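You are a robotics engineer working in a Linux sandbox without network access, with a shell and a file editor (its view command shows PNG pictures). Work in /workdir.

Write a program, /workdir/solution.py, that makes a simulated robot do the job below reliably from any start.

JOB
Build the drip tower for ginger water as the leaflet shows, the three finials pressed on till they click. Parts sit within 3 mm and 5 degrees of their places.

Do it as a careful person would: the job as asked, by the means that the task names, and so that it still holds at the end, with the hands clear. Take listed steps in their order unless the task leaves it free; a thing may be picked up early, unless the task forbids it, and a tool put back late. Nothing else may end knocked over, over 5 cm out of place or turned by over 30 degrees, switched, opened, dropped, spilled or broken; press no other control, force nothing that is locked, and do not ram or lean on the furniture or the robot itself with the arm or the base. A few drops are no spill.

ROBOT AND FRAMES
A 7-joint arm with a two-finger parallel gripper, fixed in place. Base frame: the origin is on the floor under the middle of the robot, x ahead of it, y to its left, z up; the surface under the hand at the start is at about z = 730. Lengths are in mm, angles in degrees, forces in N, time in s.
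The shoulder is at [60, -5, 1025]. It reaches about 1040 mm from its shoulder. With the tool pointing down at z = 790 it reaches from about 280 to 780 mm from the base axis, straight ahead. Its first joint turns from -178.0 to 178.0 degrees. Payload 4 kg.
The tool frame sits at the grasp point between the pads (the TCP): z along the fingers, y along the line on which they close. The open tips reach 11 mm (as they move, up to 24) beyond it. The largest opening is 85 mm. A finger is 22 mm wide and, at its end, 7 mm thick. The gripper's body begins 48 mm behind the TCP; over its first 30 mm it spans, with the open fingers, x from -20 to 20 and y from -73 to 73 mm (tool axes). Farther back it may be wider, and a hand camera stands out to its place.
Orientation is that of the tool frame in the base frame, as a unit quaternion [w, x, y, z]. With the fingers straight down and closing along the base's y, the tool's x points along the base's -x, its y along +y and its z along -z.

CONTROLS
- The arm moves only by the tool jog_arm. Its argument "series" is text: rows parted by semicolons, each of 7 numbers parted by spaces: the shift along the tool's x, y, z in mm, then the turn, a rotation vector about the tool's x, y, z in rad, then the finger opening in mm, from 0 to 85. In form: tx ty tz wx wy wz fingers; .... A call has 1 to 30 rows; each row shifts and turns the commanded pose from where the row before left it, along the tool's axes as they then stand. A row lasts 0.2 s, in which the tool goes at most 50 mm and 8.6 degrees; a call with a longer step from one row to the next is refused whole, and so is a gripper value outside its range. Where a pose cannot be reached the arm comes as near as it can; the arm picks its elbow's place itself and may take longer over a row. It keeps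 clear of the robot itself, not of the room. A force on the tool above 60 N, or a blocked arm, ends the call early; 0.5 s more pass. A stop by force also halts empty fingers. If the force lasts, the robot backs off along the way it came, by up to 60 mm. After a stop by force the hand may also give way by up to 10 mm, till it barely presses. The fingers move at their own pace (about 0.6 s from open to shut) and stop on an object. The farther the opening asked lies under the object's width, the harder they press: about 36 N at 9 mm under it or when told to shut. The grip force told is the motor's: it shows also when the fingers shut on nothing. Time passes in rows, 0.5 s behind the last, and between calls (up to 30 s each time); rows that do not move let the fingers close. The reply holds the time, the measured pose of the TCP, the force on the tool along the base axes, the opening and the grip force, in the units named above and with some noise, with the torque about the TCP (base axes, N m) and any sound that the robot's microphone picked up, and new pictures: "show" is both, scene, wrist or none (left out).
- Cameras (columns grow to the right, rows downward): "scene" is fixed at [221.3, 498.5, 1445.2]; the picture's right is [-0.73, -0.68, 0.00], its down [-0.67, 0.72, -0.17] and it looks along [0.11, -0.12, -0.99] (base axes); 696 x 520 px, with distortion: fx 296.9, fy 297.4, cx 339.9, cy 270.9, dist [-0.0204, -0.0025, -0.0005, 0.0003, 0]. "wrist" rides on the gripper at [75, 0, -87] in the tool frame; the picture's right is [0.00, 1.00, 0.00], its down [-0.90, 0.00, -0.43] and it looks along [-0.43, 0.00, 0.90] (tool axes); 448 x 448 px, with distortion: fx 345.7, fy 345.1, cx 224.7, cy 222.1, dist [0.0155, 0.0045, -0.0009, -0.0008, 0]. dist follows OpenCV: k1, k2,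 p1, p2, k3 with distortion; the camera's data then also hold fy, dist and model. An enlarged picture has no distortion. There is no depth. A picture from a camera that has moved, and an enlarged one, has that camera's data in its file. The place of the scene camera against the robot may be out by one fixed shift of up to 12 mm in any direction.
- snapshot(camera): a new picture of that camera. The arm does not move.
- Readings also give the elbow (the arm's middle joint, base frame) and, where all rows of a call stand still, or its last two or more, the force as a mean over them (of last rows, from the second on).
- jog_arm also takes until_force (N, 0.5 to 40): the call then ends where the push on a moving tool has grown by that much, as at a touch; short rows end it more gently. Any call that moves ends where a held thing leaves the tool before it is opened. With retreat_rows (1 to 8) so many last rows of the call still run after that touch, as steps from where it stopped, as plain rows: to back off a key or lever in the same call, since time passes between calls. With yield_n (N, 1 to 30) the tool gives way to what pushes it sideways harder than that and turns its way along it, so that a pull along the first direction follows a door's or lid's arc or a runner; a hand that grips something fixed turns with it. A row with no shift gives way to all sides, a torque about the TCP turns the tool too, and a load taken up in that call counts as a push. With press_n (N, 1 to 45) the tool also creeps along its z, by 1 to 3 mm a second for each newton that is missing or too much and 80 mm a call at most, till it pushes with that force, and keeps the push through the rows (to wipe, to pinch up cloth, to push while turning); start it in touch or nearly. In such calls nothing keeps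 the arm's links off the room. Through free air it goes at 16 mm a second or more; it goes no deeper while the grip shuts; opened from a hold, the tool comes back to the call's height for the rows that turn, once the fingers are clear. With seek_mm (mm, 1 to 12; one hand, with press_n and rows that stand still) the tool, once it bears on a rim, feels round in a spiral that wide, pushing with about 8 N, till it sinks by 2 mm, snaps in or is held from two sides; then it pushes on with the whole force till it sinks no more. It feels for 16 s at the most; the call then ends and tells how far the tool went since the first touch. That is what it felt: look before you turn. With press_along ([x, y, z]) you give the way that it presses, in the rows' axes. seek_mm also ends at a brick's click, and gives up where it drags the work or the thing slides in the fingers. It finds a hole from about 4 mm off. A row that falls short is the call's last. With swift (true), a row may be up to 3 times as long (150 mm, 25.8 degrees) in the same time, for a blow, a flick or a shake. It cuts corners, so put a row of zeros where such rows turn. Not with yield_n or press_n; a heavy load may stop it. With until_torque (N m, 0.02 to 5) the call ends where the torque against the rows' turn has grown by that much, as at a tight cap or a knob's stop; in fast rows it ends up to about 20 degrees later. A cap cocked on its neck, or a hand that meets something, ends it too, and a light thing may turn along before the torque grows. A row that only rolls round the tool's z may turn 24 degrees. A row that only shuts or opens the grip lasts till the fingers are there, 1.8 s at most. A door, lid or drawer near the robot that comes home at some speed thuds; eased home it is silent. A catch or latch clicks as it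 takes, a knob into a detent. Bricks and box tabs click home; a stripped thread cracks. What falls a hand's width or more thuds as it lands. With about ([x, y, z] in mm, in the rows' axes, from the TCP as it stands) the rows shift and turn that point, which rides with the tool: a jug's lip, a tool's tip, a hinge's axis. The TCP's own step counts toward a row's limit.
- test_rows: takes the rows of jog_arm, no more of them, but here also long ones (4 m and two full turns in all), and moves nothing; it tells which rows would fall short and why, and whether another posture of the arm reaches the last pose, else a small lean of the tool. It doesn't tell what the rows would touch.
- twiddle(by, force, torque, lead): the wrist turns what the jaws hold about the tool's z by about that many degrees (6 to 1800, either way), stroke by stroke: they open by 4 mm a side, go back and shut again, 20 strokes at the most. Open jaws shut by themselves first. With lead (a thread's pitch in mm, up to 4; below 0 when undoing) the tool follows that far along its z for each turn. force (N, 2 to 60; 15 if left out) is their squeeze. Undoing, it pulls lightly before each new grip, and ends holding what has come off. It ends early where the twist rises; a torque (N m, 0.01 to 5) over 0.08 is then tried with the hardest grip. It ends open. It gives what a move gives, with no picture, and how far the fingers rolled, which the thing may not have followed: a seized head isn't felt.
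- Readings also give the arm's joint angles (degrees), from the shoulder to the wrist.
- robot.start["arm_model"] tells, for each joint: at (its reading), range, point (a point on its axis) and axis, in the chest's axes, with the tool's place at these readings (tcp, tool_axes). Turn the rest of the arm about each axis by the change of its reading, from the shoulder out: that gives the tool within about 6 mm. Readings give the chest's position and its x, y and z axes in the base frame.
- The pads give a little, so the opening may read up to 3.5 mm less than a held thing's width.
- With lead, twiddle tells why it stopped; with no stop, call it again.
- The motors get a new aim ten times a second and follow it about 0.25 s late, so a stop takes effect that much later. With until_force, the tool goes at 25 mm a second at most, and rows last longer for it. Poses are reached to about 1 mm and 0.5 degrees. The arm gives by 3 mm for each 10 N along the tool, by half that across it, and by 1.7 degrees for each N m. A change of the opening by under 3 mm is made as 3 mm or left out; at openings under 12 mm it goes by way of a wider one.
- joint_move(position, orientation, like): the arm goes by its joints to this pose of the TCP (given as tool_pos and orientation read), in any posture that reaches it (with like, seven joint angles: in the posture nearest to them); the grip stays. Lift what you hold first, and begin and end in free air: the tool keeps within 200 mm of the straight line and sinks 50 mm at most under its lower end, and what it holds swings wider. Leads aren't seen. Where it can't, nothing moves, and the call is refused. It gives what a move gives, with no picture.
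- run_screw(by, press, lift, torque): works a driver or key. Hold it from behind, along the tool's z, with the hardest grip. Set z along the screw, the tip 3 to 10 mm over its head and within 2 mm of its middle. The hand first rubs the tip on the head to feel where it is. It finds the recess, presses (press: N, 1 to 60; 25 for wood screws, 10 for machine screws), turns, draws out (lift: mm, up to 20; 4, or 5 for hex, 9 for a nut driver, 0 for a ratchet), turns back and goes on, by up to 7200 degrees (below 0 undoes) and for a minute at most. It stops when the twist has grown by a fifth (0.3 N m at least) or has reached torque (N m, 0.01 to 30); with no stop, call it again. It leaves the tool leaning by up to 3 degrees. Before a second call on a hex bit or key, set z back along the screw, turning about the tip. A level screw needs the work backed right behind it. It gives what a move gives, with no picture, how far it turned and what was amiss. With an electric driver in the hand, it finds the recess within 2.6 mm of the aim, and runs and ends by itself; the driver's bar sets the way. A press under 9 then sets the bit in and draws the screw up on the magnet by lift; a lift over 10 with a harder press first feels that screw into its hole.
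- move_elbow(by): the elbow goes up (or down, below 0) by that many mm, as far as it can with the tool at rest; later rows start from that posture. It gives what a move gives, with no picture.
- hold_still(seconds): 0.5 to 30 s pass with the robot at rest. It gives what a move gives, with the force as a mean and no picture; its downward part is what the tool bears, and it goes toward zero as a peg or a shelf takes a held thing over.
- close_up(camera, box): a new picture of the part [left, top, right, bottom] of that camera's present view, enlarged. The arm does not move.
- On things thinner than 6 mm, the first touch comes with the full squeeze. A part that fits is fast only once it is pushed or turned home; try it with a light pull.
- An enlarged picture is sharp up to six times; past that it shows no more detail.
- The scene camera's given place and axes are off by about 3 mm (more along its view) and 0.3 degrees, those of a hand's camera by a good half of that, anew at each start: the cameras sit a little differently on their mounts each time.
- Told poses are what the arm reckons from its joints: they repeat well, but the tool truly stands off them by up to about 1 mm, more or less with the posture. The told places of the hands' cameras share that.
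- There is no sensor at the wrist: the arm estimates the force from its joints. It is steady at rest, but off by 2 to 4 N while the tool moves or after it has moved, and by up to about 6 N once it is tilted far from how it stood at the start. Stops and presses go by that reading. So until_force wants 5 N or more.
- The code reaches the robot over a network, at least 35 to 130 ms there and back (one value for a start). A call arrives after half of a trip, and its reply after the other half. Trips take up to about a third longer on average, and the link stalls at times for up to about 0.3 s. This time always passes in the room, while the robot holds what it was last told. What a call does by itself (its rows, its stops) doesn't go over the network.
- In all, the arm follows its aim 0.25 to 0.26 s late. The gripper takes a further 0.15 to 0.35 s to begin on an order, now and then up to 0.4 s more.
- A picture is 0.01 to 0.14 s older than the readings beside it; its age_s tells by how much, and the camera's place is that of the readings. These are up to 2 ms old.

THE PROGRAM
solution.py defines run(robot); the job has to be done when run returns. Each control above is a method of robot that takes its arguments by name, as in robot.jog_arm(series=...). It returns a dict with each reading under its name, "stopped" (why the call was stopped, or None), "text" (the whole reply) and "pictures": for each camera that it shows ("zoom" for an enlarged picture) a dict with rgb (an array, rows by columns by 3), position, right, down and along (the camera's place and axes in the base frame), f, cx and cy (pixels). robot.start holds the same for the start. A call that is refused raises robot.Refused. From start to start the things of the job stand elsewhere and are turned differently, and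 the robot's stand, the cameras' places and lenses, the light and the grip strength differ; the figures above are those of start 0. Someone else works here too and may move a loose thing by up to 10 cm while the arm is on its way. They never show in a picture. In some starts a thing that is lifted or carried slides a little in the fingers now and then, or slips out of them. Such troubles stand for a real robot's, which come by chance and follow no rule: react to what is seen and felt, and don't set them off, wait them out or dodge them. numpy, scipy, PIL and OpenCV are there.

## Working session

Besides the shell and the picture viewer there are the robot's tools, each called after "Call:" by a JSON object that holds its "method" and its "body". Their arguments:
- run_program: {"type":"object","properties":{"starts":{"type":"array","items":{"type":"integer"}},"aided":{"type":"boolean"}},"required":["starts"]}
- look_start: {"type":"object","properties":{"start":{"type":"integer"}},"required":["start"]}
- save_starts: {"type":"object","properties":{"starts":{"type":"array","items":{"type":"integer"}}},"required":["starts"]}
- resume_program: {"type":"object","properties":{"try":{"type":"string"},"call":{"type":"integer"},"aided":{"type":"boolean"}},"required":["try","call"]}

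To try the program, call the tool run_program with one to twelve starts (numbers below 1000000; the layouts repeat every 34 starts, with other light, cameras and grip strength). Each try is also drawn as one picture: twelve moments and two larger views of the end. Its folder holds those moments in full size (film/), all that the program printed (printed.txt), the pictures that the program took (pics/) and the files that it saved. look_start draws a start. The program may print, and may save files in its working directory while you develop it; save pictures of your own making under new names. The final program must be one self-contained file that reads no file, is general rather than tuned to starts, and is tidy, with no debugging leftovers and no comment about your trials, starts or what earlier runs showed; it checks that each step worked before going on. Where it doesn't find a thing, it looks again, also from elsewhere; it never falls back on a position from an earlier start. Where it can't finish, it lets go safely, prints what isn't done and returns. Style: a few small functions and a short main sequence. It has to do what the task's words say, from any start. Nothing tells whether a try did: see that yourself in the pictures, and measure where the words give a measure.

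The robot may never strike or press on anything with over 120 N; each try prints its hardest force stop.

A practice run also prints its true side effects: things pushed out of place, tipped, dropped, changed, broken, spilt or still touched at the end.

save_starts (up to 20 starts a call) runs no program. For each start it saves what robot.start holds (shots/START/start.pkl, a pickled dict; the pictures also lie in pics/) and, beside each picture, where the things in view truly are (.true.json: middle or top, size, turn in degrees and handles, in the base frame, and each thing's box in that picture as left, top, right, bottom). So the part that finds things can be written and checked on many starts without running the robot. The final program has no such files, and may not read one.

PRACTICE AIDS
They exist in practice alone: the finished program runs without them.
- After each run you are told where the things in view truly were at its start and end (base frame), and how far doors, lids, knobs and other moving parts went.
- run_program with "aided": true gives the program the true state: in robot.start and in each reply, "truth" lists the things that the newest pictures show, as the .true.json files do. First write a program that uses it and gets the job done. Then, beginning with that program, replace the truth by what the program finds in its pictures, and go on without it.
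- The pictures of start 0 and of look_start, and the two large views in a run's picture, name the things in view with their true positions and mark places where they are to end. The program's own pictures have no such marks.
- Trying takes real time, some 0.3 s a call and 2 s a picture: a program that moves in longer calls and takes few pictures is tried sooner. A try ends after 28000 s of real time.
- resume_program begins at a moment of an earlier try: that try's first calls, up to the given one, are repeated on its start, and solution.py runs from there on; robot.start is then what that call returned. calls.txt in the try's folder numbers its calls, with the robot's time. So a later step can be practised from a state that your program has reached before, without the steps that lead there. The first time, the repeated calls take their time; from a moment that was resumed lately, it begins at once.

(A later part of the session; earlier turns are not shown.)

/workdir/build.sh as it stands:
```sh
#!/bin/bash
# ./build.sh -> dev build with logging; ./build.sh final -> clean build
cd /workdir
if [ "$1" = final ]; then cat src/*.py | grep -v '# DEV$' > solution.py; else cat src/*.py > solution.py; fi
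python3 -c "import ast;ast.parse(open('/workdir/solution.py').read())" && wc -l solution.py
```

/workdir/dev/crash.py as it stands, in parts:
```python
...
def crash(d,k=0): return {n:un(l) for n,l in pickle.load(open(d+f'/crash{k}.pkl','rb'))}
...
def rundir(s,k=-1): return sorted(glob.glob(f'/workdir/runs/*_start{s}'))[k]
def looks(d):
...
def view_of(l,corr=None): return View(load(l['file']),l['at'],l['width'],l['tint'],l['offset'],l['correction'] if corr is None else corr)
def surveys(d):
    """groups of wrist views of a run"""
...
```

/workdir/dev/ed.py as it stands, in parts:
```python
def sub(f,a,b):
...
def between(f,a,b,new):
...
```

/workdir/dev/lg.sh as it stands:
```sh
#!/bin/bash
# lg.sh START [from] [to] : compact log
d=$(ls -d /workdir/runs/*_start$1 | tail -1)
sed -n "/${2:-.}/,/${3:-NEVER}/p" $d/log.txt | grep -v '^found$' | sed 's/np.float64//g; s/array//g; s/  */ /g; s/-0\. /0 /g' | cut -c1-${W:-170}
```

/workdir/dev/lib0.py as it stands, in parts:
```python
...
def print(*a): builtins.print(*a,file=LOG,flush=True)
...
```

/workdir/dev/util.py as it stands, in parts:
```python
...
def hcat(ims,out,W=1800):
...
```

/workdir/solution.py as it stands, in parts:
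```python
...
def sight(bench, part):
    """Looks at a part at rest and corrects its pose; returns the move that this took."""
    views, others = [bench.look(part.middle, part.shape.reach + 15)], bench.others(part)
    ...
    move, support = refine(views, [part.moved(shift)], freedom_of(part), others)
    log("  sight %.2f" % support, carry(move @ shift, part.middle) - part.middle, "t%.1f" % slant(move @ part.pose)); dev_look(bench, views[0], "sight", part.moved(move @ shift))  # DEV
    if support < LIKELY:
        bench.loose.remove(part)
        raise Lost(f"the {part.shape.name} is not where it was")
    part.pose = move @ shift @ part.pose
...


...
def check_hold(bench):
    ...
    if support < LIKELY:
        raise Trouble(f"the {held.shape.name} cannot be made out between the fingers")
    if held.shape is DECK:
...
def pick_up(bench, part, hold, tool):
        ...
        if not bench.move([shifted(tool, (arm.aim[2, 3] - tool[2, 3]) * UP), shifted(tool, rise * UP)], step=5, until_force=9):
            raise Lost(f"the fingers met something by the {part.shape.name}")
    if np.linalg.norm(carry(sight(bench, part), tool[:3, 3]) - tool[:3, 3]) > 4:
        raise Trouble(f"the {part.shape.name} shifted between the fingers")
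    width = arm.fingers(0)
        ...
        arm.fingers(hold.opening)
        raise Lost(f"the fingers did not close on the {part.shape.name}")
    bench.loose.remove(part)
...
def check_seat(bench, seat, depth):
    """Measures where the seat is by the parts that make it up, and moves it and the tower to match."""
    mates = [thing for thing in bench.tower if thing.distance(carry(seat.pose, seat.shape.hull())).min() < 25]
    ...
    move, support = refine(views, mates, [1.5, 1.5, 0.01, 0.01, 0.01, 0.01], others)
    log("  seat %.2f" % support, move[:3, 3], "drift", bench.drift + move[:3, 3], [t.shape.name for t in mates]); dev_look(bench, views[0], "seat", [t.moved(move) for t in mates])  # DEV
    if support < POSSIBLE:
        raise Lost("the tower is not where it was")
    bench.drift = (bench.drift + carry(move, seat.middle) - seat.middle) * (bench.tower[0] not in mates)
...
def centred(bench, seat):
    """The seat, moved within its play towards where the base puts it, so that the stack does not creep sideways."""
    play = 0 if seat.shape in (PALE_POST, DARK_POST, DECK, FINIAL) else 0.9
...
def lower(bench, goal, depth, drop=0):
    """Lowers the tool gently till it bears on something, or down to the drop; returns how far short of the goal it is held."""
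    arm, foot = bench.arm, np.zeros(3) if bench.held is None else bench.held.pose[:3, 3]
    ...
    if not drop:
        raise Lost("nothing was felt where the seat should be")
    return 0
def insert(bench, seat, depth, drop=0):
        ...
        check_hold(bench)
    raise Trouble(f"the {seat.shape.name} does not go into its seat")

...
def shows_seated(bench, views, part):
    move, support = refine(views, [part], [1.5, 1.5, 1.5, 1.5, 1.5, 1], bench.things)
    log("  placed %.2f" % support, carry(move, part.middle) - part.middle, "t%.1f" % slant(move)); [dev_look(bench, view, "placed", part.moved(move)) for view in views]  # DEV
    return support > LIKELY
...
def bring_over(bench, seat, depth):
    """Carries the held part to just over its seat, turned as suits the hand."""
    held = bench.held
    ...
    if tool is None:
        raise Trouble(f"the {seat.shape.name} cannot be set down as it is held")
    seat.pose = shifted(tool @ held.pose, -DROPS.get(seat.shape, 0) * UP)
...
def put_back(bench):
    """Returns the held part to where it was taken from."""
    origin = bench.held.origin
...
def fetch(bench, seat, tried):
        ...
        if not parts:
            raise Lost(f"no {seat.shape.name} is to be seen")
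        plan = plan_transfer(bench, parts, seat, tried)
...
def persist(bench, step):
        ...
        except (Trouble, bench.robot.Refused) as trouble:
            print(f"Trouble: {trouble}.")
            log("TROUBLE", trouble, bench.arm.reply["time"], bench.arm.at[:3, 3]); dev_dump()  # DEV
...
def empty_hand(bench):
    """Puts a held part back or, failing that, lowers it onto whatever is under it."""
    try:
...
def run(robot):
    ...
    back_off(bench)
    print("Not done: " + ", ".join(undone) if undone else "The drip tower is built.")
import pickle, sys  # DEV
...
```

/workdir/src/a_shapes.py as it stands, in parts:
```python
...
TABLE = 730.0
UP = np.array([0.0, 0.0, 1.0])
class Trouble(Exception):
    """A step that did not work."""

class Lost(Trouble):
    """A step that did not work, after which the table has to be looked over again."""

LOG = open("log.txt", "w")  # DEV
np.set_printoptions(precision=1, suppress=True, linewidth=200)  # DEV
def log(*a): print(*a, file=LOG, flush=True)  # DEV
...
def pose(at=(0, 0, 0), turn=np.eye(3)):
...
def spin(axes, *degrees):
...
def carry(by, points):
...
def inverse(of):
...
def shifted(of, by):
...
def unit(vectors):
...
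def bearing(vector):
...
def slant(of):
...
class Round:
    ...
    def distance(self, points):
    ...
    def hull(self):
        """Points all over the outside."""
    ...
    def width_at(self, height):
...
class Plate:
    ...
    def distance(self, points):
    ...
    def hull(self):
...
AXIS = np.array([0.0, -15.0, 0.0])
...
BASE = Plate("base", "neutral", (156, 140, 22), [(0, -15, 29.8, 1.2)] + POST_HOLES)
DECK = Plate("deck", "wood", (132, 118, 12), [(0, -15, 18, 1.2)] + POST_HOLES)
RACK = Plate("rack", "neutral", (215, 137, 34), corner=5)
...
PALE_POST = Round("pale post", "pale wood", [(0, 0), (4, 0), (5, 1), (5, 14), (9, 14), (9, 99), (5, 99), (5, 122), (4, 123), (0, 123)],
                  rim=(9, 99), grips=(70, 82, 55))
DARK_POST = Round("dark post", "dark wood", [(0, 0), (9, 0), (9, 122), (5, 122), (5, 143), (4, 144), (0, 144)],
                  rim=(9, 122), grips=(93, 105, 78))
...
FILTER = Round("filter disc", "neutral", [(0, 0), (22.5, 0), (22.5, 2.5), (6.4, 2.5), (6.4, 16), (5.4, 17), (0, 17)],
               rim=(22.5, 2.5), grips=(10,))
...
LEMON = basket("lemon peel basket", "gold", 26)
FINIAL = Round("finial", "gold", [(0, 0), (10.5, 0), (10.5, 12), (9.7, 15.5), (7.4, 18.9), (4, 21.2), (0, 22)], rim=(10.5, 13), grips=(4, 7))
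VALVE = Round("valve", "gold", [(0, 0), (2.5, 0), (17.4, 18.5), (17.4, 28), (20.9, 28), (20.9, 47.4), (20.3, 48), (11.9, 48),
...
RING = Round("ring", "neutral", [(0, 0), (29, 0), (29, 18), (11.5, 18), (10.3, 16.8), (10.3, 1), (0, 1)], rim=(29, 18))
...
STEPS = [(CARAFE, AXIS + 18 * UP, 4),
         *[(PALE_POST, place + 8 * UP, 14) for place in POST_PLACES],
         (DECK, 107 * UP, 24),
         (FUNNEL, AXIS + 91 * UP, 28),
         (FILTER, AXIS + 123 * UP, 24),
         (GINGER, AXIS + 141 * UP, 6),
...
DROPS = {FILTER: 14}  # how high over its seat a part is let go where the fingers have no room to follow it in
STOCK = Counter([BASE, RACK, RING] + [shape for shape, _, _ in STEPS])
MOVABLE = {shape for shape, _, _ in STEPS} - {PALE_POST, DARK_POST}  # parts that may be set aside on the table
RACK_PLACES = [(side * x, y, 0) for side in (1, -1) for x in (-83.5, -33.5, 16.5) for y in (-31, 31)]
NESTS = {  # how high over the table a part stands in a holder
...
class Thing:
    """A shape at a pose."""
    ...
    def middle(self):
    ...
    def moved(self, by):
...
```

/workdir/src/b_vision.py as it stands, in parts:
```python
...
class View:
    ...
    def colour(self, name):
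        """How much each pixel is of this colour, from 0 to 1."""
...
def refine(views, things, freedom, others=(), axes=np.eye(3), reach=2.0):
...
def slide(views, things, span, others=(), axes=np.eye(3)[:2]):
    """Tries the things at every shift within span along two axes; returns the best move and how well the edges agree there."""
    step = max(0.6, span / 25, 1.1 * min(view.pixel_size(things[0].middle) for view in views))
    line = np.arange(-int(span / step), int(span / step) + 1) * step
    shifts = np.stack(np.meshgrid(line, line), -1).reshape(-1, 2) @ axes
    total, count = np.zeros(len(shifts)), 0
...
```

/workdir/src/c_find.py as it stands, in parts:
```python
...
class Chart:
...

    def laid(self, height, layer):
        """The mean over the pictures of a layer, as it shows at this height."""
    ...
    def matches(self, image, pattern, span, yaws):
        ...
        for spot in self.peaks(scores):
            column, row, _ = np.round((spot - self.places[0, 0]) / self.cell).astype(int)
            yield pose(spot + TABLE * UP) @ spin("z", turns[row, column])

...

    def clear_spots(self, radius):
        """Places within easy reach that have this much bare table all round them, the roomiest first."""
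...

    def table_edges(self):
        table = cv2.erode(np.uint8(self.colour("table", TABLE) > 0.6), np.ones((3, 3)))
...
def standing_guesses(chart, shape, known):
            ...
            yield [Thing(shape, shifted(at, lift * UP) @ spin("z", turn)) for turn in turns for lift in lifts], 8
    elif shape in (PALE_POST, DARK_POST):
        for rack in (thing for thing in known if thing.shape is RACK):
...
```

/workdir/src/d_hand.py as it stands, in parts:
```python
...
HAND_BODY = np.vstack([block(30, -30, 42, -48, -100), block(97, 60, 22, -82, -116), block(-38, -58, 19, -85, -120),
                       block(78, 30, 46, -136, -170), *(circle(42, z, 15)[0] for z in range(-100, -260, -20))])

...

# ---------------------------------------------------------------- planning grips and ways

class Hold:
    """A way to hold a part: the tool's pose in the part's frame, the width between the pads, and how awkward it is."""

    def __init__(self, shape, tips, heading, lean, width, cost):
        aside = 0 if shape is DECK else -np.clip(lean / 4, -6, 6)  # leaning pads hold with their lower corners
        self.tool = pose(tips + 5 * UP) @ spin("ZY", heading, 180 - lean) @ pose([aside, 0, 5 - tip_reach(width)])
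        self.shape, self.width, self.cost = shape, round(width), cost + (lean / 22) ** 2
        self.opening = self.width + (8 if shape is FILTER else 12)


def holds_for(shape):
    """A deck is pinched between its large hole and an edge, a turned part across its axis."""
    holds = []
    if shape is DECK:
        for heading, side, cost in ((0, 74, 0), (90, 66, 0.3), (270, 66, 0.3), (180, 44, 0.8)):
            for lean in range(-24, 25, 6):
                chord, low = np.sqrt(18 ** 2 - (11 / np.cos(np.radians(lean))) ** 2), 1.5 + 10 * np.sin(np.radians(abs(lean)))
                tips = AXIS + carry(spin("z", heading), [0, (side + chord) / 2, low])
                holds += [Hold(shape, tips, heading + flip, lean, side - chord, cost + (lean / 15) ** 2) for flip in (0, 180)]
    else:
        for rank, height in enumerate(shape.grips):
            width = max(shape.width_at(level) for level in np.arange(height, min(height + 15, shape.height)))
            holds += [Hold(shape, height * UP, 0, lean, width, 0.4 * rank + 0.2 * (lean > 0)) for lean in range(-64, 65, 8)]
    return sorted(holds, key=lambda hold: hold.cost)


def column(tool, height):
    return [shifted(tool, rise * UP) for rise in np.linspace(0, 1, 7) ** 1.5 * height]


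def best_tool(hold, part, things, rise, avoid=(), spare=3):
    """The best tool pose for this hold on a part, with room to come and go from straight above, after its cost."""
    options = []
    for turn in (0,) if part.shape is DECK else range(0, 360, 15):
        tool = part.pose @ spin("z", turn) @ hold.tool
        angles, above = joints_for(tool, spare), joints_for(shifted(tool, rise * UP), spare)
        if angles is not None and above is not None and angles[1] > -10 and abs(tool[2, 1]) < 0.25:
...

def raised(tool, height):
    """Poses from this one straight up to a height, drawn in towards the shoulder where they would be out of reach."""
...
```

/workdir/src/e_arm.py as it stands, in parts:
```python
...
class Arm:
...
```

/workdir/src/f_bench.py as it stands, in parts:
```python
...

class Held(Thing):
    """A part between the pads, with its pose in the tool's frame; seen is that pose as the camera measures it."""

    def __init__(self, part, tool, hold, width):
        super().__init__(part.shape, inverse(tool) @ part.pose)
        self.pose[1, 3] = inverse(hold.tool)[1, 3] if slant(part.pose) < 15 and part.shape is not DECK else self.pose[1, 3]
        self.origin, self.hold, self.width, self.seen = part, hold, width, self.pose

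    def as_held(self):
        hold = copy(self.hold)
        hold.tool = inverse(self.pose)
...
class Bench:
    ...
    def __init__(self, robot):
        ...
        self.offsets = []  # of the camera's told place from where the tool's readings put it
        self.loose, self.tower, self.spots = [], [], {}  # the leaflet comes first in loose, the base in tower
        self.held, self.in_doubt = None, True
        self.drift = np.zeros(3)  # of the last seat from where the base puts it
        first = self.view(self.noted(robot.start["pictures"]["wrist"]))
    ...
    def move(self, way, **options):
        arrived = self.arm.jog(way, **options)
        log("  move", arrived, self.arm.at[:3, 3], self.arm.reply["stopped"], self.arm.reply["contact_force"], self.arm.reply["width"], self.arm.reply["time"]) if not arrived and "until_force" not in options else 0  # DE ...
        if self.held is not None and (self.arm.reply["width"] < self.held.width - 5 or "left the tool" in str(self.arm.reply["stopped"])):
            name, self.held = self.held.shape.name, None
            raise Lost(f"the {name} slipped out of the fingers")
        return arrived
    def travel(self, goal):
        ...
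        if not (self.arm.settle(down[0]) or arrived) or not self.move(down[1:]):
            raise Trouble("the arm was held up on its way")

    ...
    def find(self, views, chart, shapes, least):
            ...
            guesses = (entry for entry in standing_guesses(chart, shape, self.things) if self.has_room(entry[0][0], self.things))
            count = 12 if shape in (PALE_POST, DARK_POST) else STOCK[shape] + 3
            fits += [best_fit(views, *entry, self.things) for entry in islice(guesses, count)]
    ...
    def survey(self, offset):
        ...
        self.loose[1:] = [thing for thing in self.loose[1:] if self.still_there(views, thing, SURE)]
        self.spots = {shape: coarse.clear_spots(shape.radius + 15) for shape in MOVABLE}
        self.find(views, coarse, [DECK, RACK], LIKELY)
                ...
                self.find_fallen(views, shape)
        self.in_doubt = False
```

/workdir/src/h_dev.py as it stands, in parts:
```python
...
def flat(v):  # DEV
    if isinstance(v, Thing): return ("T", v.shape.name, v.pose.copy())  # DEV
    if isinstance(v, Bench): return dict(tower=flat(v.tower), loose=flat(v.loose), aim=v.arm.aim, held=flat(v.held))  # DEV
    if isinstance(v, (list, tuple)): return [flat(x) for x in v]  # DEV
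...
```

```bash
cd /workdir/dev && cat > t21.py <<'P'
from crash import *
for s,k in((8,2),(26,0)):
    B=crash(rundir(s),k)['fetch']['bench']
    print(s,'base',B['tower'][0].middle,bearing(B['tower'][0].pose[:,0]))
    for t in B['loose']:
        if slant(t.pose)>15 or t.shape in(RACK,): print(t.shape.name,t.middle,'axis',t.pose[:3,2].round(2).tolist(),'x',t.pose[:3,0].round(2).tolist())
ims=[]
for s,t0 in((8,197),(26,0)):
    L=[l for l in looks(rundir(s)) if l['tag']=='identify' and l['time']>t0 and np.linalg.norm(l['extra'].middle[:2]-((422,401) if s==8 else (184,256)))<40][:2]
    ims+=[Image.fromarray(view_of(l).rgb.clip(0,255).astype('u1')).resize((400,400)) for l in L]
hcat(ims,'../v/a.png',1640)
P
python3 t21.py
```

```text
8 base [514.  311.6 741. ] 31.363603508361603
leaflet [739.6 583.6 862.7] axis [-0.6, -0.62, 0.5] x [0.72, -0.69, 0.0]
rack [264.2 491.5 747. ] axis [-0.0, -0.0, 1.0] x [0.74, -0.68, 0.0]
pale post [422.  400.7 739.4] axis [0.89, -0.45, -0.01] x [-0.01, 0.0, -1.0]
26 base [456.8 251.6 741. ] -133.7750145116656
leaflet [705.6 409.6 862.7] axis [-0.62, -0.6, 0.5] x [0.69, -0.72, 0.0]
rack [245.7 331.1 747. ] axis [-0.0, -0.0, 1.0] x [-0.69, 0.73, -0.0]
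valve [183.5 256.4 749. ] axis [-0.59, -0.74, 0.32] x [-0.2, -0.25, -0.95]
```

View /workdir/v/a.png

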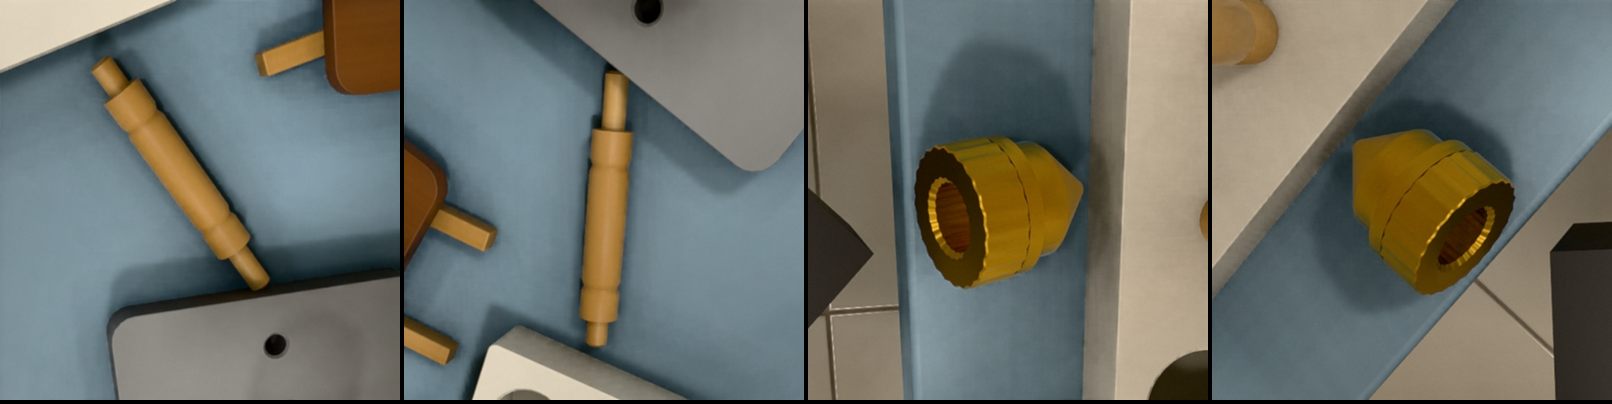

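```bash
cd /workdir && ls runs/025_start9 | head -20; ls runs/025_start9/film | head -30; ls runs/025_start9/pics | tail -4; tail -3 runs/025_start9/calls.txt | cut -c1-200; cat dev/ed.py; cat dev/t19.py; du -sh runs; df -h /workdir | tail -1
```

```text
calls.txt
film
film.png
log.txt
looks.pkl
pics
printed.txt
solution.py
00_0s.png
01_38s.png
02_70s.png
03_129s.png
04_185s.png
05_256s.png
06_319s.png
07_439s.png
08_602s.png
09_781s.png
10_869s.png
11_964s.png
697_zoom.json
697_zoom.png
705_zoom.json
705_zoom.png
652 961.3 s jog_arm
653 961.4 s close_up
654 964.0 s jog_arm
def sub(f,a,b):
    f='/workdir/src/'+f; s=open(f).read(); assert a in s,(f,a); open(f,'w').write(s.replace(a,b,1))
def between(f,a,b,new):
    f='/workdir/src/'+f; s=open(f).read(); i=s.index(a); j=s.index(b,i) if b else len(s); open(f,'w').write(s[:i]+new+s[j:])
from crash import *
import data; data.LOG=sys.stdout
# plan checks for far parts
for s,k in ((18,0),(19,1)):
    C=crash(rundir(s),k); f=C['plan_transfer']; B=f['bench']; seat=f['seat']
    b=Bench.__new__(Bench); b.tower,b.loose=B['tower'],B['loose']; parts=[t for t in b.loose if t.shape is seat.shape]
    t=time.time(); print(s,plan_transfer(b,parts,seat) is not None,time.time()-t)
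    if s==18:
        tank=[t for t in b.loose if t.shape is TANK][0]; print(plan_transfer(b,[tank],Thing(TANK,pose([500,-100,730]))) is not None)
        b.loose.remove(tank); print(plan_transfer(b,parts,seat) is not None)
1.4G	runs
/dev/vda        252G  2.9G   79G   4% /
```

```bash
cd /workdir && rm -rf src_bak2 && cp -r src src_bak2 && cd dev && python3 - <<'P'
from ed import *
import re
between('a_shapes.py','class Lost(Trouble):','LOG = open','')
sub('a_shapes.py','[(0, 0), (10.5, 0), (10.5, 12), (9.7, 15.5), (7.4, 18.9), (4, 21.2), (0, 22)], rim=(10.5, 13)','[(0, 0), (10.9, 0), (10.9, 11), (10.1, 15.2), (7.7, 18.8), (4.2, 21.2), (0, 22)], rim=(10.9, 12)')
sub('a_shapes.py','''MOVABLE = {shape for shape, _, _ in STEPS} - {PALE_POST, DARK_POST}  # parts that may be set aside on the table
''','''POSTS = (PALE_POST, DARK_POST)
''')
sub('b_vision.py','''every shift within span along two axes;''','''every shift within span along the axes;''')
sub('b_vision.py','''shifts = np.stack(np.meshgrid(line, line), -1).reshape(-1, 2) @ axes''','''shifts = np.stack(np.meshgrid(*[line] * len(axes)), -1).reshape(-1, len(axes)) @ axes''')
between('c_find.py','    def clear_spots','    def table_edges','''    def clear_spots(self):
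        """The roomiest places within easy reach, each with the radius of the bare table round it."""
        room = distance_transform_edt(self.colour("table", TABLE) > 0.7) * self.cell
        reach = np.linalg.norm((self.places - SHOULDER)[..., :2], axis=-1)
        return [(spot, room[self.index(spot)]) for spot in self.peaks(room * (reach > 350) * (reach < 720))[:6]]

''')
sub('c_find.py','''            column, row, _ = np.round((spot - self.places[0, 0]) / self.cell).astype(int)
            yield pose(spot + TABLE * UP) @ spin("z", turns[row, column])''','''            yield pose(spot + TABLE * UP) @ spin("z", turns[self.index(spot)])''')
sub('c_find.py','''    def laid(self, height, layer):''','''    def index(self, spot):
        return tuple(np.round((spot - self.places[0, 0])[1::-1] / self.cell).astype(int))

    def laid(self, height, layer):''')
sub('c_find.py','elif shape in (PALE_POST, DARK_POST):','elif shape in POSTS:')
between('d_hand.py','class Hold:','def column','''class Hold:
    """A way to hold a part: the tool's pose in the part's frame, the width between the pads, and how awkward it is."""

    def __init__(self, shape, tool, width, cost):
        self.tool, self.width, self.cost = tool, round(width), cost
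        self.opening = self.width + (8 if shape is FILTER else 12)


def deck_holds(lean):
    """A deck is pinched between its large hole and an edge, with the pads' lowest corners just clear of its underside."""
    slope, way = np.tan(np.radians(abs(lean))) + 1e-6, 1 if lean > 0 else -1
    behind, ahead = 9.3 * slope, min(22 * np.cos(np.radians(lean)), 9.3 / slope)  # the pad's span in the hole, from that corner
    chord = np.sqrt(18 ** 2 - (behind + ahead) ** 2 / 4)
    for heading, side, cost in ((0, 74, 0), (90, 66, 0.3), (270, 66, 0.3), (180, 44, 0.8)):
        for flip in (0, 180):
            middle = pose(AXIS) @ spin("z", heading) @ pose([0, (side + chord) / 2, 1.5]) @ spin("z", flip)
            corner = middle @ pose([way * (behind - ahead) / 2, 0, 0]) @ spin("y", 180 - lean)
            yield Hold(DECK, corner @ pose([-11 * way, 0, -tip_reach(side - chord)]), side - chord, cost + (lean / 20) ** 2)


def round_holds(shape, lean):
    """A turned part is held across its axis; leaning pads hold it with their lower corners."""
    for rank, height in enumerate(shape.grips):
        width = max(shape.width_at(level) for level in np.arange(height, min(height + 15, shape.height)))
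        tool = pose((height + 5) * UP) @ spin("y", 180 - lean) @ pose([-np.clip(lean / 4, -6, 6), 0, 5 - tip_reach(width)])
        yield Hold(shape, tool, width, 0.4 * rank + 0.2 * (lean > 0))


@lru_cache(maxsize=None)
def holds_for(shape):
    if shape is DECK:
        return [hold for lean in sorted(range(-48, 49, 6), key=abs) for hold in deck_holds(lean)]
    return [hold for lean in sorted(range(-112, 113, 8), key=abs) for hold in round_holds(shape, lean)]


''')
between('d_hand.py','def best_tool','def raised','''def best_tool(hold, part, things, rise, limit=np.inf, avoid=(), spare=3):
    """The cost and the best tool pose for this hold on a part, with room to come and go from straight above.

    There is no pose if none costs less than the limit.
    """
    options, best = [], (limit, None)
    for turn in TURNS[:1 if part.shape is DECK else None]:
        tool = part.pose @ turn @ hold.tool
        cost = ((180 - slant(tool)) / 22) ** 2 + 3 * abs(tool[2, 1]) + sum(4 * max(0, tool[:3, 1] @ other[:3, 1]) ** 4 for other in avoid)
        angles = joints_for(tool, spare) if cost < limit and abs(tool[2, 1]) < 0.25 else None
        if angles is not None and angles[1] > -10 and joints_for(shifted(tool, rise * UP), spare) is not None:
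            options.append((cost + (angles[6] / 130) ** 2 + max(0, 35 - angles[3]) / 10, tool))
    for cost, tool in sorted(options, key=lambda option: option[0]):
        if cost < best[0]:
            room = min(clearance(column(tool, rise), hand_points(hold.opening), things + [part]),
                       clearance([tool], hand_points(hold.width), things))
            if room > spare - 1.5 and cost + max(0, 5 - room) < best[0]:
                best = cost + max(0, 5 - room), tool
    return best


''')
sub('d_hand.py','''# ---------------------------------------------------------------- planning grips and ways
''','''# ---------------------------------------------------------------- planning grips and ways

TURNS = [spin("z", angle) for angle in range(0, 360, 15)]

''')
between('f_bench.py','class Held','    def as_held','''class Held(Thing):
    """A part between the pads, with its pose in the tool's frame."""

    def __init__(self, part, tool, hold, width):
        super().__init__(part.shape, inverse(tool) @ part.pose)
        self.origin, self.hold, self.width = part, hold, width
        if part.shape is not DECK:
            self.pose = shifted(self.pose, -self.middle * [0, 1, 0])

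''')
sub('f_bench.py','''        self.loose, self.tower, self.spots = [], [], {}  # the leaflet comes first in loose, the base in tower
        self.held, self.in_doubt = None, True
''','''        self.loose, self.tower = [], []  # the leaflet comes first in loose, the base in tower
        self.held, self.spots = None, []
''')
sub('f_bench.py','''{shape: coarse.clear_spots(shape.radius + 15) for shape in MOVABLE}''','coarse.clear_spots()')
sub('f_bench.py','''        self.in_doubt = False
''','')
sub('f_bench.py','shape in (PALE_POST, DARK_POST) else','shape in POSTS else')
s=open('/workdir/src/f_bench.py').read().replace('raise Lost','raise Trouble'); open('/workdir/src/f_bench.py','w').write(s)
P
cat > /workdir/src/g_build.py <<'EOF'


# ---------------------------------------------------------------- picking up

PICK_RISE, PLACE_RISE, HOVER = 100, 70, 25


def at_release(seat):
    return Thing(seat.shape, shifted(seat.pose, DROPS.get(seat.shape, 0) * UP))


def plan_transfer(parts, seat, things, limit=40, avoid=()):
    """The easiest way to bring one of the parts to the seat: its cost, and the part, hold and tool pose for picking it up."""
    best = limit, None
    for hold in holds_for(seat.shape):
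        spent = hold.cost + best_tool(hold, at_release(seat), [thing for thing in things if thing not in parts], PLACE_RISE,
                                      best[0] - hold.cost)[0]
        for part in parts:
            cost, tool = best_tool(hold, part, [thing for thing in things if thing is not part], PICK_RISE, best[0] - spent, avoid)
            if tool is not None:
                best = spent + cost, (part, hold, tool)
    return best


def resting_places(bench, part):
    """The part at the clear spots of the table, standing or lying as it does now."""
    lying = slant(part.pose) > 15
    rest = shifted(part.pose, -part.middle * [1, 1, 0]) if lying else pose(TABLE * UP)
    for spot, room in bench.spots:
        for turn in TURNS[::3] if lying or part.shape is DECK else TURNS[:1]:
            stop = Thing(part.shape, pose(spot) @ turn @ rest)
            clear = gap(carry(stop.pose, stop.shape.hull()) + 10 * UP, bench.others(part)) > 11
            if clear and room > part.shape.reach + 5 and (lying or part.shape not in POSTS):
                yield stop


def plan_detour(bench, parts, seat):
    """The easiest way to lay aside a part that cannot reach the seat in one go, or one that hems it in: the stop and the grip."""
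    best = 60, None
    for part in bench.loose:
        if part in parts or (part.shape in PARTS and min(np.linalg.norm(part.middle - other.middle) for other in parts) < 200
                             and plan_transfer(parts, seat, bench.others(part))[1]):
            for stop in resting_places(bench, part):
                later = plan_transfer([stop] if part in parts else parts, seat, bench.others(part) + [stop], best[0])[0]
                cost, grip = plan_transfer([part], stop, bench.things, best[0] - later)
                best = (later + cost, (stop, grip)) if grip else best
    log("detour cost %.1f" % best[0], best[1] and (best[1][0].shape.name, best[1][0].middle))  # DEV
    return best[1]


def sight(bench, part):
    """Looks at a part at rest and corrects its pose; returns the move that this took."""
    views, others = [bench.look(part.middle, part.shape.reach + 15)], bench.others(part)
    shift = slide(views, [part], 8, others)[0]
    move, support = refine(views, [part.moved(shift)], freedom_of(part), others)
    log("  sight %.2f" % support, carry(move @ shift, part.middle) - part.middle, "t%.1f" % slant(move @ part.pose)); dev_look(bench, views[0], "sight", part.moved(move @ shift))  # DEV
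    if support < LIKELY:
        bench.loose.remove(part)
        raise Trouble(f"the {part.shape.name} is not where it was")
    part.pose = move @ shift @ part.pose
    return move @ shift


def guesses_in_hand(view, tool, part):
    """Where a held part may have gone to, each with its freedom along the tool's axes, a reach for its edges and a bonus.

    A slim or clear part hardly shows its distance from the camera, so that it is rather taken to have stayed or slid straight down.
    """
    pitch = 0 if part.shape is FINIAL else 4
    freedom = [3, 3, 3, 3, 4, 4] if part.shape is DECK else [3, 0.3, 3, 0.3, pitch + 0.1, 0.3]
    turned = [part.moved(tool @ spin("y", angle) @ inverse(tool)) for angle in range(-10 * pitch, 10 * pitch + 1, 5)]
    shift, _, slid = max(((*slide([view], [guess], 25, axes=tool[:3, [0, 2]].T), guess) for guess in turned), key=lambda entry: entry[1])
    guesses = [(part, freedom, 2, 0.05), (slid.moved(shift), freedom, 2, 0)]
    if part.shape is DECK:
        guesses += [(part.moved(tool @ spin("z", yaw) @ inverse(tool)), freedom, 6, 0) for yaw in (-9, 0, 9)]
    if part.shape.radius < 20 or part.shape.colour == "glass":
        sunk = part.moved(slide([view], [part], 25, axes=UP[None])[0])
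        guesses += [(part, [0.3] * 3 + [0.1] * 3, 2, 0.2), (sunk, [0.3] * 3 + [0.1] * 3, 2, 0.15)]
    return guesses


def check_hold(bench):
    """Measures how the part sits between the pads."""
    held, tool, fits = bench.held, bench.arm.at, []
    view = bench.look(carry(tool, held.middle), held.shape.reach + 15)
    for part, freedom, reach, bonus in guesses_in_hand(view, tool, held.moved(tool)):
        for reach in (reach, 2):
            move, support = refine([view], [part], freedom, axes=tool[:3, :3], reach=reach)
            part = part.moved(move)
        fits.append((support + bonus, support, inverse(tool) @ part.pose))
    _, support, seen = max(fits, key=lambda fit: fit[0])
    change = seen @ inverse(held.pose); log("  hold", "#%d" % np.argmax([f[0] for f in fits]), *("%.2f" % f[1] for f in fits), carry(change, held.middle) - held.middle, np.degrees(Rotation.from_matrix(change[:3, :3]).as_rotvec()), "foot", seen[:3, 3] - held.pose[:3, 3], "w", bench.arm.reply["width"]); dev_look(bench, view, "hold", Thing(held.shape, seen))  # DEV
    if support < POSSIBLE:
        raise Trouble(f"the {held.shape.name} cannot be made out between the fingers")
    held.pose = seen


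def pick_up(bench, part, hold, tool):
    log("pick", part.shape.name, part.middle, "tilt %.0f lean %.0f" % (180 - slant(tool), 180 - slant(hold.tool)), hold.tool[:3, 3])  # DEV
    arm, part.pose = bench.arm, tool @ inverse(hold.tool)
    arm.fingers(hold.opening)
    bench.travel(shifted(tool, PICK_RISE * UP))
    above = carry(part.pose, part.shape.hull())[:, 2].max() + 10 - carry(tool, hand_points(hold.opening))[:, 2].min()
    for rise in (above, 0):
        tool = sight(bench, part) @ tool
        if not bench.move([shifted(tool, (arm.aim[2, 3] - tool[2, 3]) * UP), shifted(tool, rise * UP)], step=5, until_force=9):
            raise Trouble(f"the fingers met something by the {part.shape.name}")
    if np.linalg.norm(carry(sight(bench, part), tool[:3, 3]) - tool[:3, 3]) > 4:
        raise Trouble(f"the {part.shape.name} shifted between the fingers")
    width = arm.fingers(0)
    log("  width", width, hold.width, arm.at[:3, 3] - tool[:3, 3])  # DEV
    if abs(width - hold.width) > 4:
        arm.fingers(hold.opening)
        raise Trouble(f"the fingers did not close on the {part.shape.name}")
    bench.loose.remove(part)
    bench.held = Held(part, arm.at, hold, width)
    bench.move([shifted(arm.aim, 20 * UP)], step=7)
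    bench.move([shifted(tool, PICK_RISE * UP)], step=20)
    check_hold(bench)


# ---------------------------------------------------------------- setting down

PROBES = [(0, 0, 0)] + [carry(spin("z", angle + side), [radius, 0, 0])
                        for radius, angles in ((1.8, (0, 60, 120)), (3.6, (0, 30, 150, 60, 120, 90)))
                        for angle in angles for side in (0, 180)]


def bring_over(bench, seat, depth):
    """Carries the held part to just over its seat, turned as suits the hand."""
    held = bench.held
    tool = best_tool(held.as_held(), at_release(seat), bench.things, PLACE_RISE, spare=0.5)[1]
    if tool is None:
        raise Trouble(f"the {seat.shape.name} cannot be set down as it is held")
    seat.pose = shifted(tool @ held.pose, -DROPS.get(seat.shape, 0) * UP)
    bench.travel(shifted(tool, PLACE_RISE * UP))
    check_hold(bench)
    bench.move([shifted(seat.pose @ inverse(held.pose), (depth + HOVER) * UP)], step=10)


def check_seat(bench, seat, depth):
    """Measures where the seat is by the parts that make it up, and moves it and the tower to match."""
    mates = [thing for thing in bench.tower if thing.distance(carry(seat.pose, seat.shape.hull())).min() < 25]
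    views, others = [bench.look(seat.pose[:3, 3] + depth * UP, 55)], bench.things + [bench.held.moved(bench.arm.at)]
    move, support = refine(views, mates, [1.5, 1.5, 0.01, 0.01, 0.01, 0.01], others)
    log("  seat %.2f" % support, move[:3, 3], "drift", bench.drift + move[:3, 3]); dev_look(bench, views[0], "seat", [t.moved(move) for t in mates])  # DEV
    if support < POSSIBLE:
        raise Trouble("the tower is not where it was")
    bench.drift = (bench.drift + carry(move, seat.middle) - seat.middle) * (bench.tower[0] not in mates)
    for thing in bench.tower + [seat]:
        thing.pose = move @ thing.pose


def centred(bench, seat):
    """The seat, moved within its play towards where the base puts it, so that the stack does not creep sideways."""
    play = 0 if seat.shape in (*POSTS, DECK, FINIAL) else 0.9
    return Thing(seat.shape, shifted(seat.pose, -unit(bench.drift) * min(np.linalg.norm(bench.drift), play)))


def lower(bench, goal, depth, drop=0):
    """Lowers the tool gently till it bears on something, or down to the drop; returns how far short of the goal it is held."""
    arm, foot = bench.arm, np.zeros(3) if bench.held is None else bench.held.pose[:3, 3]
    for height, step in ((depth + 4, 5), (depth - 5, 1), (3, 2.5), (-10, 1)):
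        height, start = max(height, drop or height), arm.aim[2, 3] - goal[2, 3]
        if start > height + 0.1 and not bench.move([shifted(goal, height * UP)], step=step, until_force=8):
            log("  in", arm.at[:3, 3] - goal[:3, 3], arm.reply["contact_force"], arm.reply["stopped"] or "SHORT")  # DEV
            if arm.reply["stopped"]:
                return arm.at[2, 3] - goal[2, 3]
            if np.linalg.norm((arm.at - goal)[:2, 3]) > 5:
                raise Trouble("the seat is out of reach with this grip")
        if height > depth:
            log("  lag", carry(arm.at, foot) - carry(arm.aim, foot))  # DEV
            goal = shifted(goal, (carry(arm.aim, foot) - carry(arm.at, foot)) * [1, 1, 0])
            bench.move([shifted(goal, (height - 1) * UP)], until_force=8)
    if not drop:
        raise Trouble("nothing was felt where the seat should be")
    return 0


def set_down(bench, seat, depth, drop=0):
    """Brings the held part into its seat, trying again round about where it comes to rest on the rim, and lets go."""
    for probe in PROBES:
        goal = seat.pose @ inverse(bench.held.pose)
        goal = shifted(goal, carry(spin("z", bearing(goal[:, 0])), probe))
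        bench.move([shifted(goal, (depth + HOVER) * UP)], step=10)
        if lower(bench, goal, depth, drop) < min(0.6 * depth, 7):
            opening, bench.held = bench.held.hold.opening, None
            bench.arm.fingers(opening)
            bench.move([shifted(bench.arm.aim, PLACE_RISE * UP)], step=10)
            return
        bench.move([shifted(bench.arm.aim, HOVER * UP)], step=10)
        check_hold(bench)
    raise Trouble(f"the {seat.shape.name} does not go into its seat")


def lay_aside(bench, stop, depth):
    bring_over(bench, stop, depth)
    set_down(bench, stop, depth)
    bench.loose.append(stop)


def put_back(bench):
    """Returns the held part to where it was taken from."""
    origin = bench.held.origin
    bench.travel(shifted(origin.pose @ inverse(bench.held.pose), PLACE_RISE * UP))
    set_down(bench, origin, 30)
    bench.loose.append(origin)


def press_home(bench, finial):
    """Presses a finial down with the lowest edge of the shut finger tips, harder and harder till it snaps on."""
    arm, snaps, top = bench.arm, bench.arm.snaps, finial.pose[:3, 3] + FINIAL.height * UP
    goals = (facing(top, lean, 0, tip_reach(0)) @ pose([min(lean, 11), 0, 0]) for lean in range(0, 64, 4))
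    goal = next((goal for goal in goals if joints_for(shifted(goal, 2 * HOVER * UP), 4) is not None), None)
    if goal is None:
        raise Trouble("the finial is out of reach")
    arm.fingers(0)
    bench.travel(shifted(goal, 2 * HOVER * UP))
    lower(bench, goal, 3)
    start = arm.aim
    for push in range(3, 50, 3):
        if arm.snaps > snaps or arm.reply["contact_force"][2] > 50 or np.linalg.norm(arm.at[:3, 3] - start[:3, 3]) > 6:
            break
        arm.send([np.r_[-1.5 * start[2, :3], 0, 0, 0]] * 2)
        arm.aim = shifted(start, -push * UP)
    log("  pressed %.0f" % (180 - slant(goal)), arm.at[:3, 3] - goal[:3, 3], "%.1f" % (arm.at[2, 3] - arm.aim[2, 3]), arm.reply["contact_force"], arm.snaps > snaps)  # DEV
    bench.move([start, shifted(start, 2 * HOVER * UP)], step=10)
    arm.fingers(40)


def shows_seated(bench, view, part):
    move = refine([view], [part], [1.5, 1.5, 1.5, 1.5, 1.5, 1], bench.things)[0]
    score = likeness([view], part.moved(move), bench.things)
    log("  placed %.2f" % score, carry(move, part.middle) - part.middle, "t%.1f" % slant(move), "c%.2f" % colour_share([view], part.moved(move), bench.things)); dev_look(bench, view, "placed", part.moved(move))  # DEV
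    return score > LIKELY


def top_shows(bench):
    """Whether a picture shows the tower's last part in its seat, from where the hand is or else from the sides."""
    part = bench.tower[-1]
    span = part.shape.reach + 25
    if np.linalg.norm(bench.arm.at[:3, 3] - part.middle) < 200 and shows_seated(bench, bench.look(part.middle, span), part):
        return True
    return sum(shows_seated(bench, view, part) for view in bench.inspect(part.middle, span, SIDE_VIEWS)) > 1


# ---------------------------------------------------------------- the job

ATTEMPTS = 8


def seat_for(bench, number):
    shape, place, _ = STEPS[number]
    return Thing(shape, bench.tower[0].pose @ pose(place))


def fetch(bench, seat, tried):
    """Picks up a part for the seat with a grip unlike those tried before, by way of a clear spot if need be."""
    for _ in range(3):
        parts = [thing for thing in bench.loose if thing.shape is seat.shape]
        if not parts:
            raise Trouble(f"no {seat.shape.name} is to be seen")
        grip = plan_transfer(parts, seat, bench.things, avoid=tried)[1]
        if grip:
            tried.append(grip[2])
            return pick_up(bench, *grip)
        detour = plan_detour(bench, parts, seat)
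        if not detour:
            break
        pick_up(bench, *detour[1])
        lay_aside(bench, detour[0], 10)
    raise Trouble(f"no grip on the {seat.shape.name} leaves the hand room")


def install(bench, seat, depth, tried):
    fetch(bench, seat, tried)
    bring_over(bench, seat, depth)
    if seat.shape is not DECK:
        check_seat(bench, seat, depth)
    set_down(bench, centred(bench, seat), depth, DROPS.get(seat.shape, 0))
    bench.tower.append(seat)


def take_stock(bench, number, attempt):
    """Frees the hand, sees whether the step's part is in its seat after all, and looks over the table."""
    if bench.held is not None:
        put_back(bench)
    elif bench.correction is not None:
        bench.tower[number + 1:] = [seat_for(bench, number)]
        if not top_shows(bench):
            bench.tower.pop()
    bench.survey(offset=(0, 5, -5, 10)[attempt % 4])


def back_off(bench):
    bench.arm.jog(raised(bench.arm.aim, bench.arm.aim[2, 3] + PLACE_RISE)[1:], step=10)


def carry_out(bench, number):
    """Does one of the leaflet's steps, afresh after each trouble; returns whether the part is in its seat."""
    shape, _, depth = STEPS[number]
    tried, snaps = [], bench.arm.snaps
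    for attempt in range(ATTEMPTS):
        try:
            if attempt or not number:
                take_stock(bench, number, attempt)
            if len(bench.tower) == number + 1:
                install(bench, seat_for(bench, number), depth, tried)
            for _ in range(3):
                if shape is FINIAL and bench.arm.snaps == snaps:
                    press_home(bench, bench.tower[-1])
            if not top_shows(bench):
                raise Trouble(f"the {shape.name} does not show in its seat")
            return True
        except (Trouble, bench.robot.Refused) as trouble:
            print(f"Trouble: {trouble}.")
            log("TROUBLE", trouble, bench.arm.reply["time"], bench.arm.at[:3, 3]); dev_dump()  # DEV
            back_off(bench)
    return False


def empty_hand(bench):
    """Puts a held part back or, failing that, lowers it onto whatever is under it."""
    try:
        put_back(bench)
    except (Trouble, bench.robot.Refused):
        bench.arm.jog([shifted(bench.arm.aim, (TABLE - bench.arm.aim[2, 3]) * UP)], step=5, until_force=8)
        bench.arm.fingers(min(85, bench.arm.reply["width"] + 12))


def run(robot):
    bench, undone = Bench(robot), []
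    bench.arm.jog(raised(bench.arm.aim, 1060))
    for number, (shape, _, _) in enumerate(STEPS):
        log("==", shape.name, bench.arm.reply["time"])  # DEV
        if not carry_out(bench, number):
            undone.append(f"the {shape.name} and the {len(STEPS) - number - 1} parts after it are not in place")
            break
    if bench.arm.snaps < STOCK[FINIAL]:
        undone.append(f"only {bench.arm.snaps} of the finials clicked")
    if bench.held is not None:
        empty_hand(bench)
    back_off(bench)
    print("Not done: " + "; ".join(undone) + "." if undone else "The drip tower is built.")
EOF
cd /workdir/dev && python3 - <<'P'
from ed import *
sub('a_shapes.py','STOCK = Counter([BASE, RACK, RING] + [shape for shape, _, _ in STEPS])','PARTS = [shape for shape, _, _ in STEPS]\nSTOCK = Counter([BASE, RACK, RING] + PARTS)')
sub('h_dev.py','aim=v.arm.aim,','aim=v.arm.aim, spots=v.spots,')
P
cd /workdir && ./build.sh; cat dev/data.py | head -20
```

```text
1472 solution.py
import sys,pickle,glob,time
sys.path.insert(0,'/workdir/dev')
for f in sorted(glob.glob('/workdir/src/*.py')): exec(compile(open(f).read(),f,'exec'))
from PIL import Image
from util import hcat
def toolpose(t,q): return pose(t,Rotation.from_quat([*q[1:],q[0]]).as_matrix())
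def dataset(s,corr=np.eye(4),run='011'):
    I=pickle.load(open(f'/workdir/runs/{run}_start{s}/idx.pkl','rb'));T=pickle.load(open(f'/workdir/runs/{run}_start{s}/truth.pkl','rb'))
    tint=table_tint([i[1] for i in I if i[0]=='survey'])
    V=[]; off=np.median([p["position"]-carry(toolpose(t,q),CAMERA) for _,p,t,q,w in I],0)
    for tag,p,t,q,w in I:
        v=View(p,toolpose(t,q),w,tint,off,corr); v.tag=tag; v.tool=toolpose(t,q); V.append(v)
    return V,T
def draw(v,things,k=1,others=(),crop=None,size=None):
    im=cv2.resize((v.rgb*(0.5+0.5*v.free[...,None])).clip(0,255).astype('u1'),None,fx=k,fy=k,interpolation=cv2.INTER_CUBIC)
    for t in things:
        P,_=outline(v,[t],others)
        for x,y in (v.project(P)+.5)*k-.5: 
            if 0<=x<im.shape[1]-1 and 0<=y<im.shape[0]-1: im[int(y+.5),int(x+.5)]=(255,0,0) if t.shape.colour not in('magenta','wood') else (0,255,0)
    im=Image.fromarray(im)
```

```bash
cd /workdir/dev && cat > t19.py <<'P'
from crash import *
LOG=sys.stdout
import data; data.LOG=sys.stdout
for a in sys.argv[1:]:
    s,k=map(int,a.split(':'))
    C=crash(rundir(s),k); f=C['fetch']; B=f['bench']; seat=f['seat']
    b=Bench.__new__(Bench); b.tower,b.loose=B['tower'],B['loose']; parts=[t for t in b.loose if t.shape is seat.shape]
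    b.spots=B.get('spots') or Chart(surveys(rundir(s))[0](),(600,150),800,4.0).clear_spots()
    print(s,[(x[:2].tolist(),round(r)) for x,r in b.spots])
    t=time.time(); c,g=plan_transfer(parts,seat,b.things); print('direct %.1f'%c,g and (180-slant(g[2]),180-slant(g[1].tool)),'%.1fs'%(time.time()-t))
    t=time.time(); d=plan_detour(b,parts,seat); print(d and (180-slant(d[1][2]),180-slant(d[1][1].tool)),'%.1fs'%(time.time()-t))
P
./lg.sh 1 | grep TROUBLE | head -2; python3 t19.py 8:2 26:0 1:0
```

```text
TROUBLE no grip on the deck leaves the hand room 696.5 [ 506.2 225.2 1037.1]
TROUBLE no grip on the deck leaves the hand room 785.3 [ 430.2 58.2 1037.3]
8 [([764.0, 150.0], 106), ([32.0, 634.0], 93), ([80.0, 682.0], 91), ([632.0, 18.0], 74), ([344.0, 298.0], 74), ([764.0, -142.0], 59)]
direct 20.3 (np.float64(2.4664052979489384), np.float64(88.00000000000001)) 1.8s
detour cost 16.4 ('pale post', array([632. ,  18. , 739.4]))
(np.float64(5.533705034110113), np.float64(96.0)) 33.6s
26 [([148.0, 670.0], 100), ([696.0, -170.0], 93), ([744.0, -222.0], 88), ([640.0, 254.0], 76), ([536.0, 130.0], 68), ([736.0, 170.0], 67)]
direct 40.0 None 3.0s
detour cost 6.3 ('valve', array([536., 130., 749.]))
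(np.float64(8.52660253174983), np.float64(80.0)) 66.5s
1 [([548.0, -346.0], 136), ([536.0, -146.0], 126), ([656.0, -374.0], 108), ([648.0, -374.0], 108), ([660.0, -374.0], 108), ([664.0, -374.0], 108)]
direct 40.0 None 0.5s
detour cost 13.9 ('deck', array([ 648., -374.,  736.]))
(np.float64(28.086672431737668), np.float64(35.99999999999997)) 24.8s
```

```bash
cd /workdir/dev && python3 - <<'P'
from ed import *
sub('c_find.py','''        return [(spot, room[self.index(spot)]) for spot in self.peaks(room * (reach > 350) * (reach < 720))[:6]]''','''        merit = (room - 0.1 * abs(reach - 530)) * (reach > 350) * (reach < 720)
        return [(spot, room[self.index(spot)]) for spot in self.peaks(merit)[:6]]''')
sub('d_hand.py','for z in range(-100, -260, -20))','for z in range(-100, -350, -22))')
between('g_build.py','    for _ in range(3):\n        parts','    raise Trouble(f"no grip','''    for limit in (14, 25, 40, 40):
        parts = [thing for thing in bench.loose if thing.shape is seat.shape]
        if not parts:
            raise Trouble(f"no {seat.shape.name} is to be seen")
        cost, grip = plan_transfer(parts, seat, bench.things, limit + 4 * len(tried), tried)
        log("plan cost %.1f" % cost)  # DEV
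        if grip:
            tried.append(grip[2])
            return pick_up(bench, *grip)
        detour = plan_detour(bench, parts, seat)
        if detour:
            pick_up(bench, *detour[1])
            lay_aside(bench, detour[0], 10)
''')
sub('g_build.py','cost, grip = plan_transfer(parts, seat, bench.things, limit + 4 * len(tried), tried)\n        log("plan cost %.1f" % cost)  # DEV','grip = plan_transfer(parts, seat, bench.things, limit + 4 * len(tried), tried)[1]')
sub('g_build.py','''                best = spent + cost, (part, hold, tool)
    return best''','''                best = spent + cost, (part, hold, tool)
    log("plan cost %.1f" % best[0]) if avoid != () else 0  # DEV
    return best''')
P
cd /workdir && ./build.sh
```

```text
1473 solution.py
```

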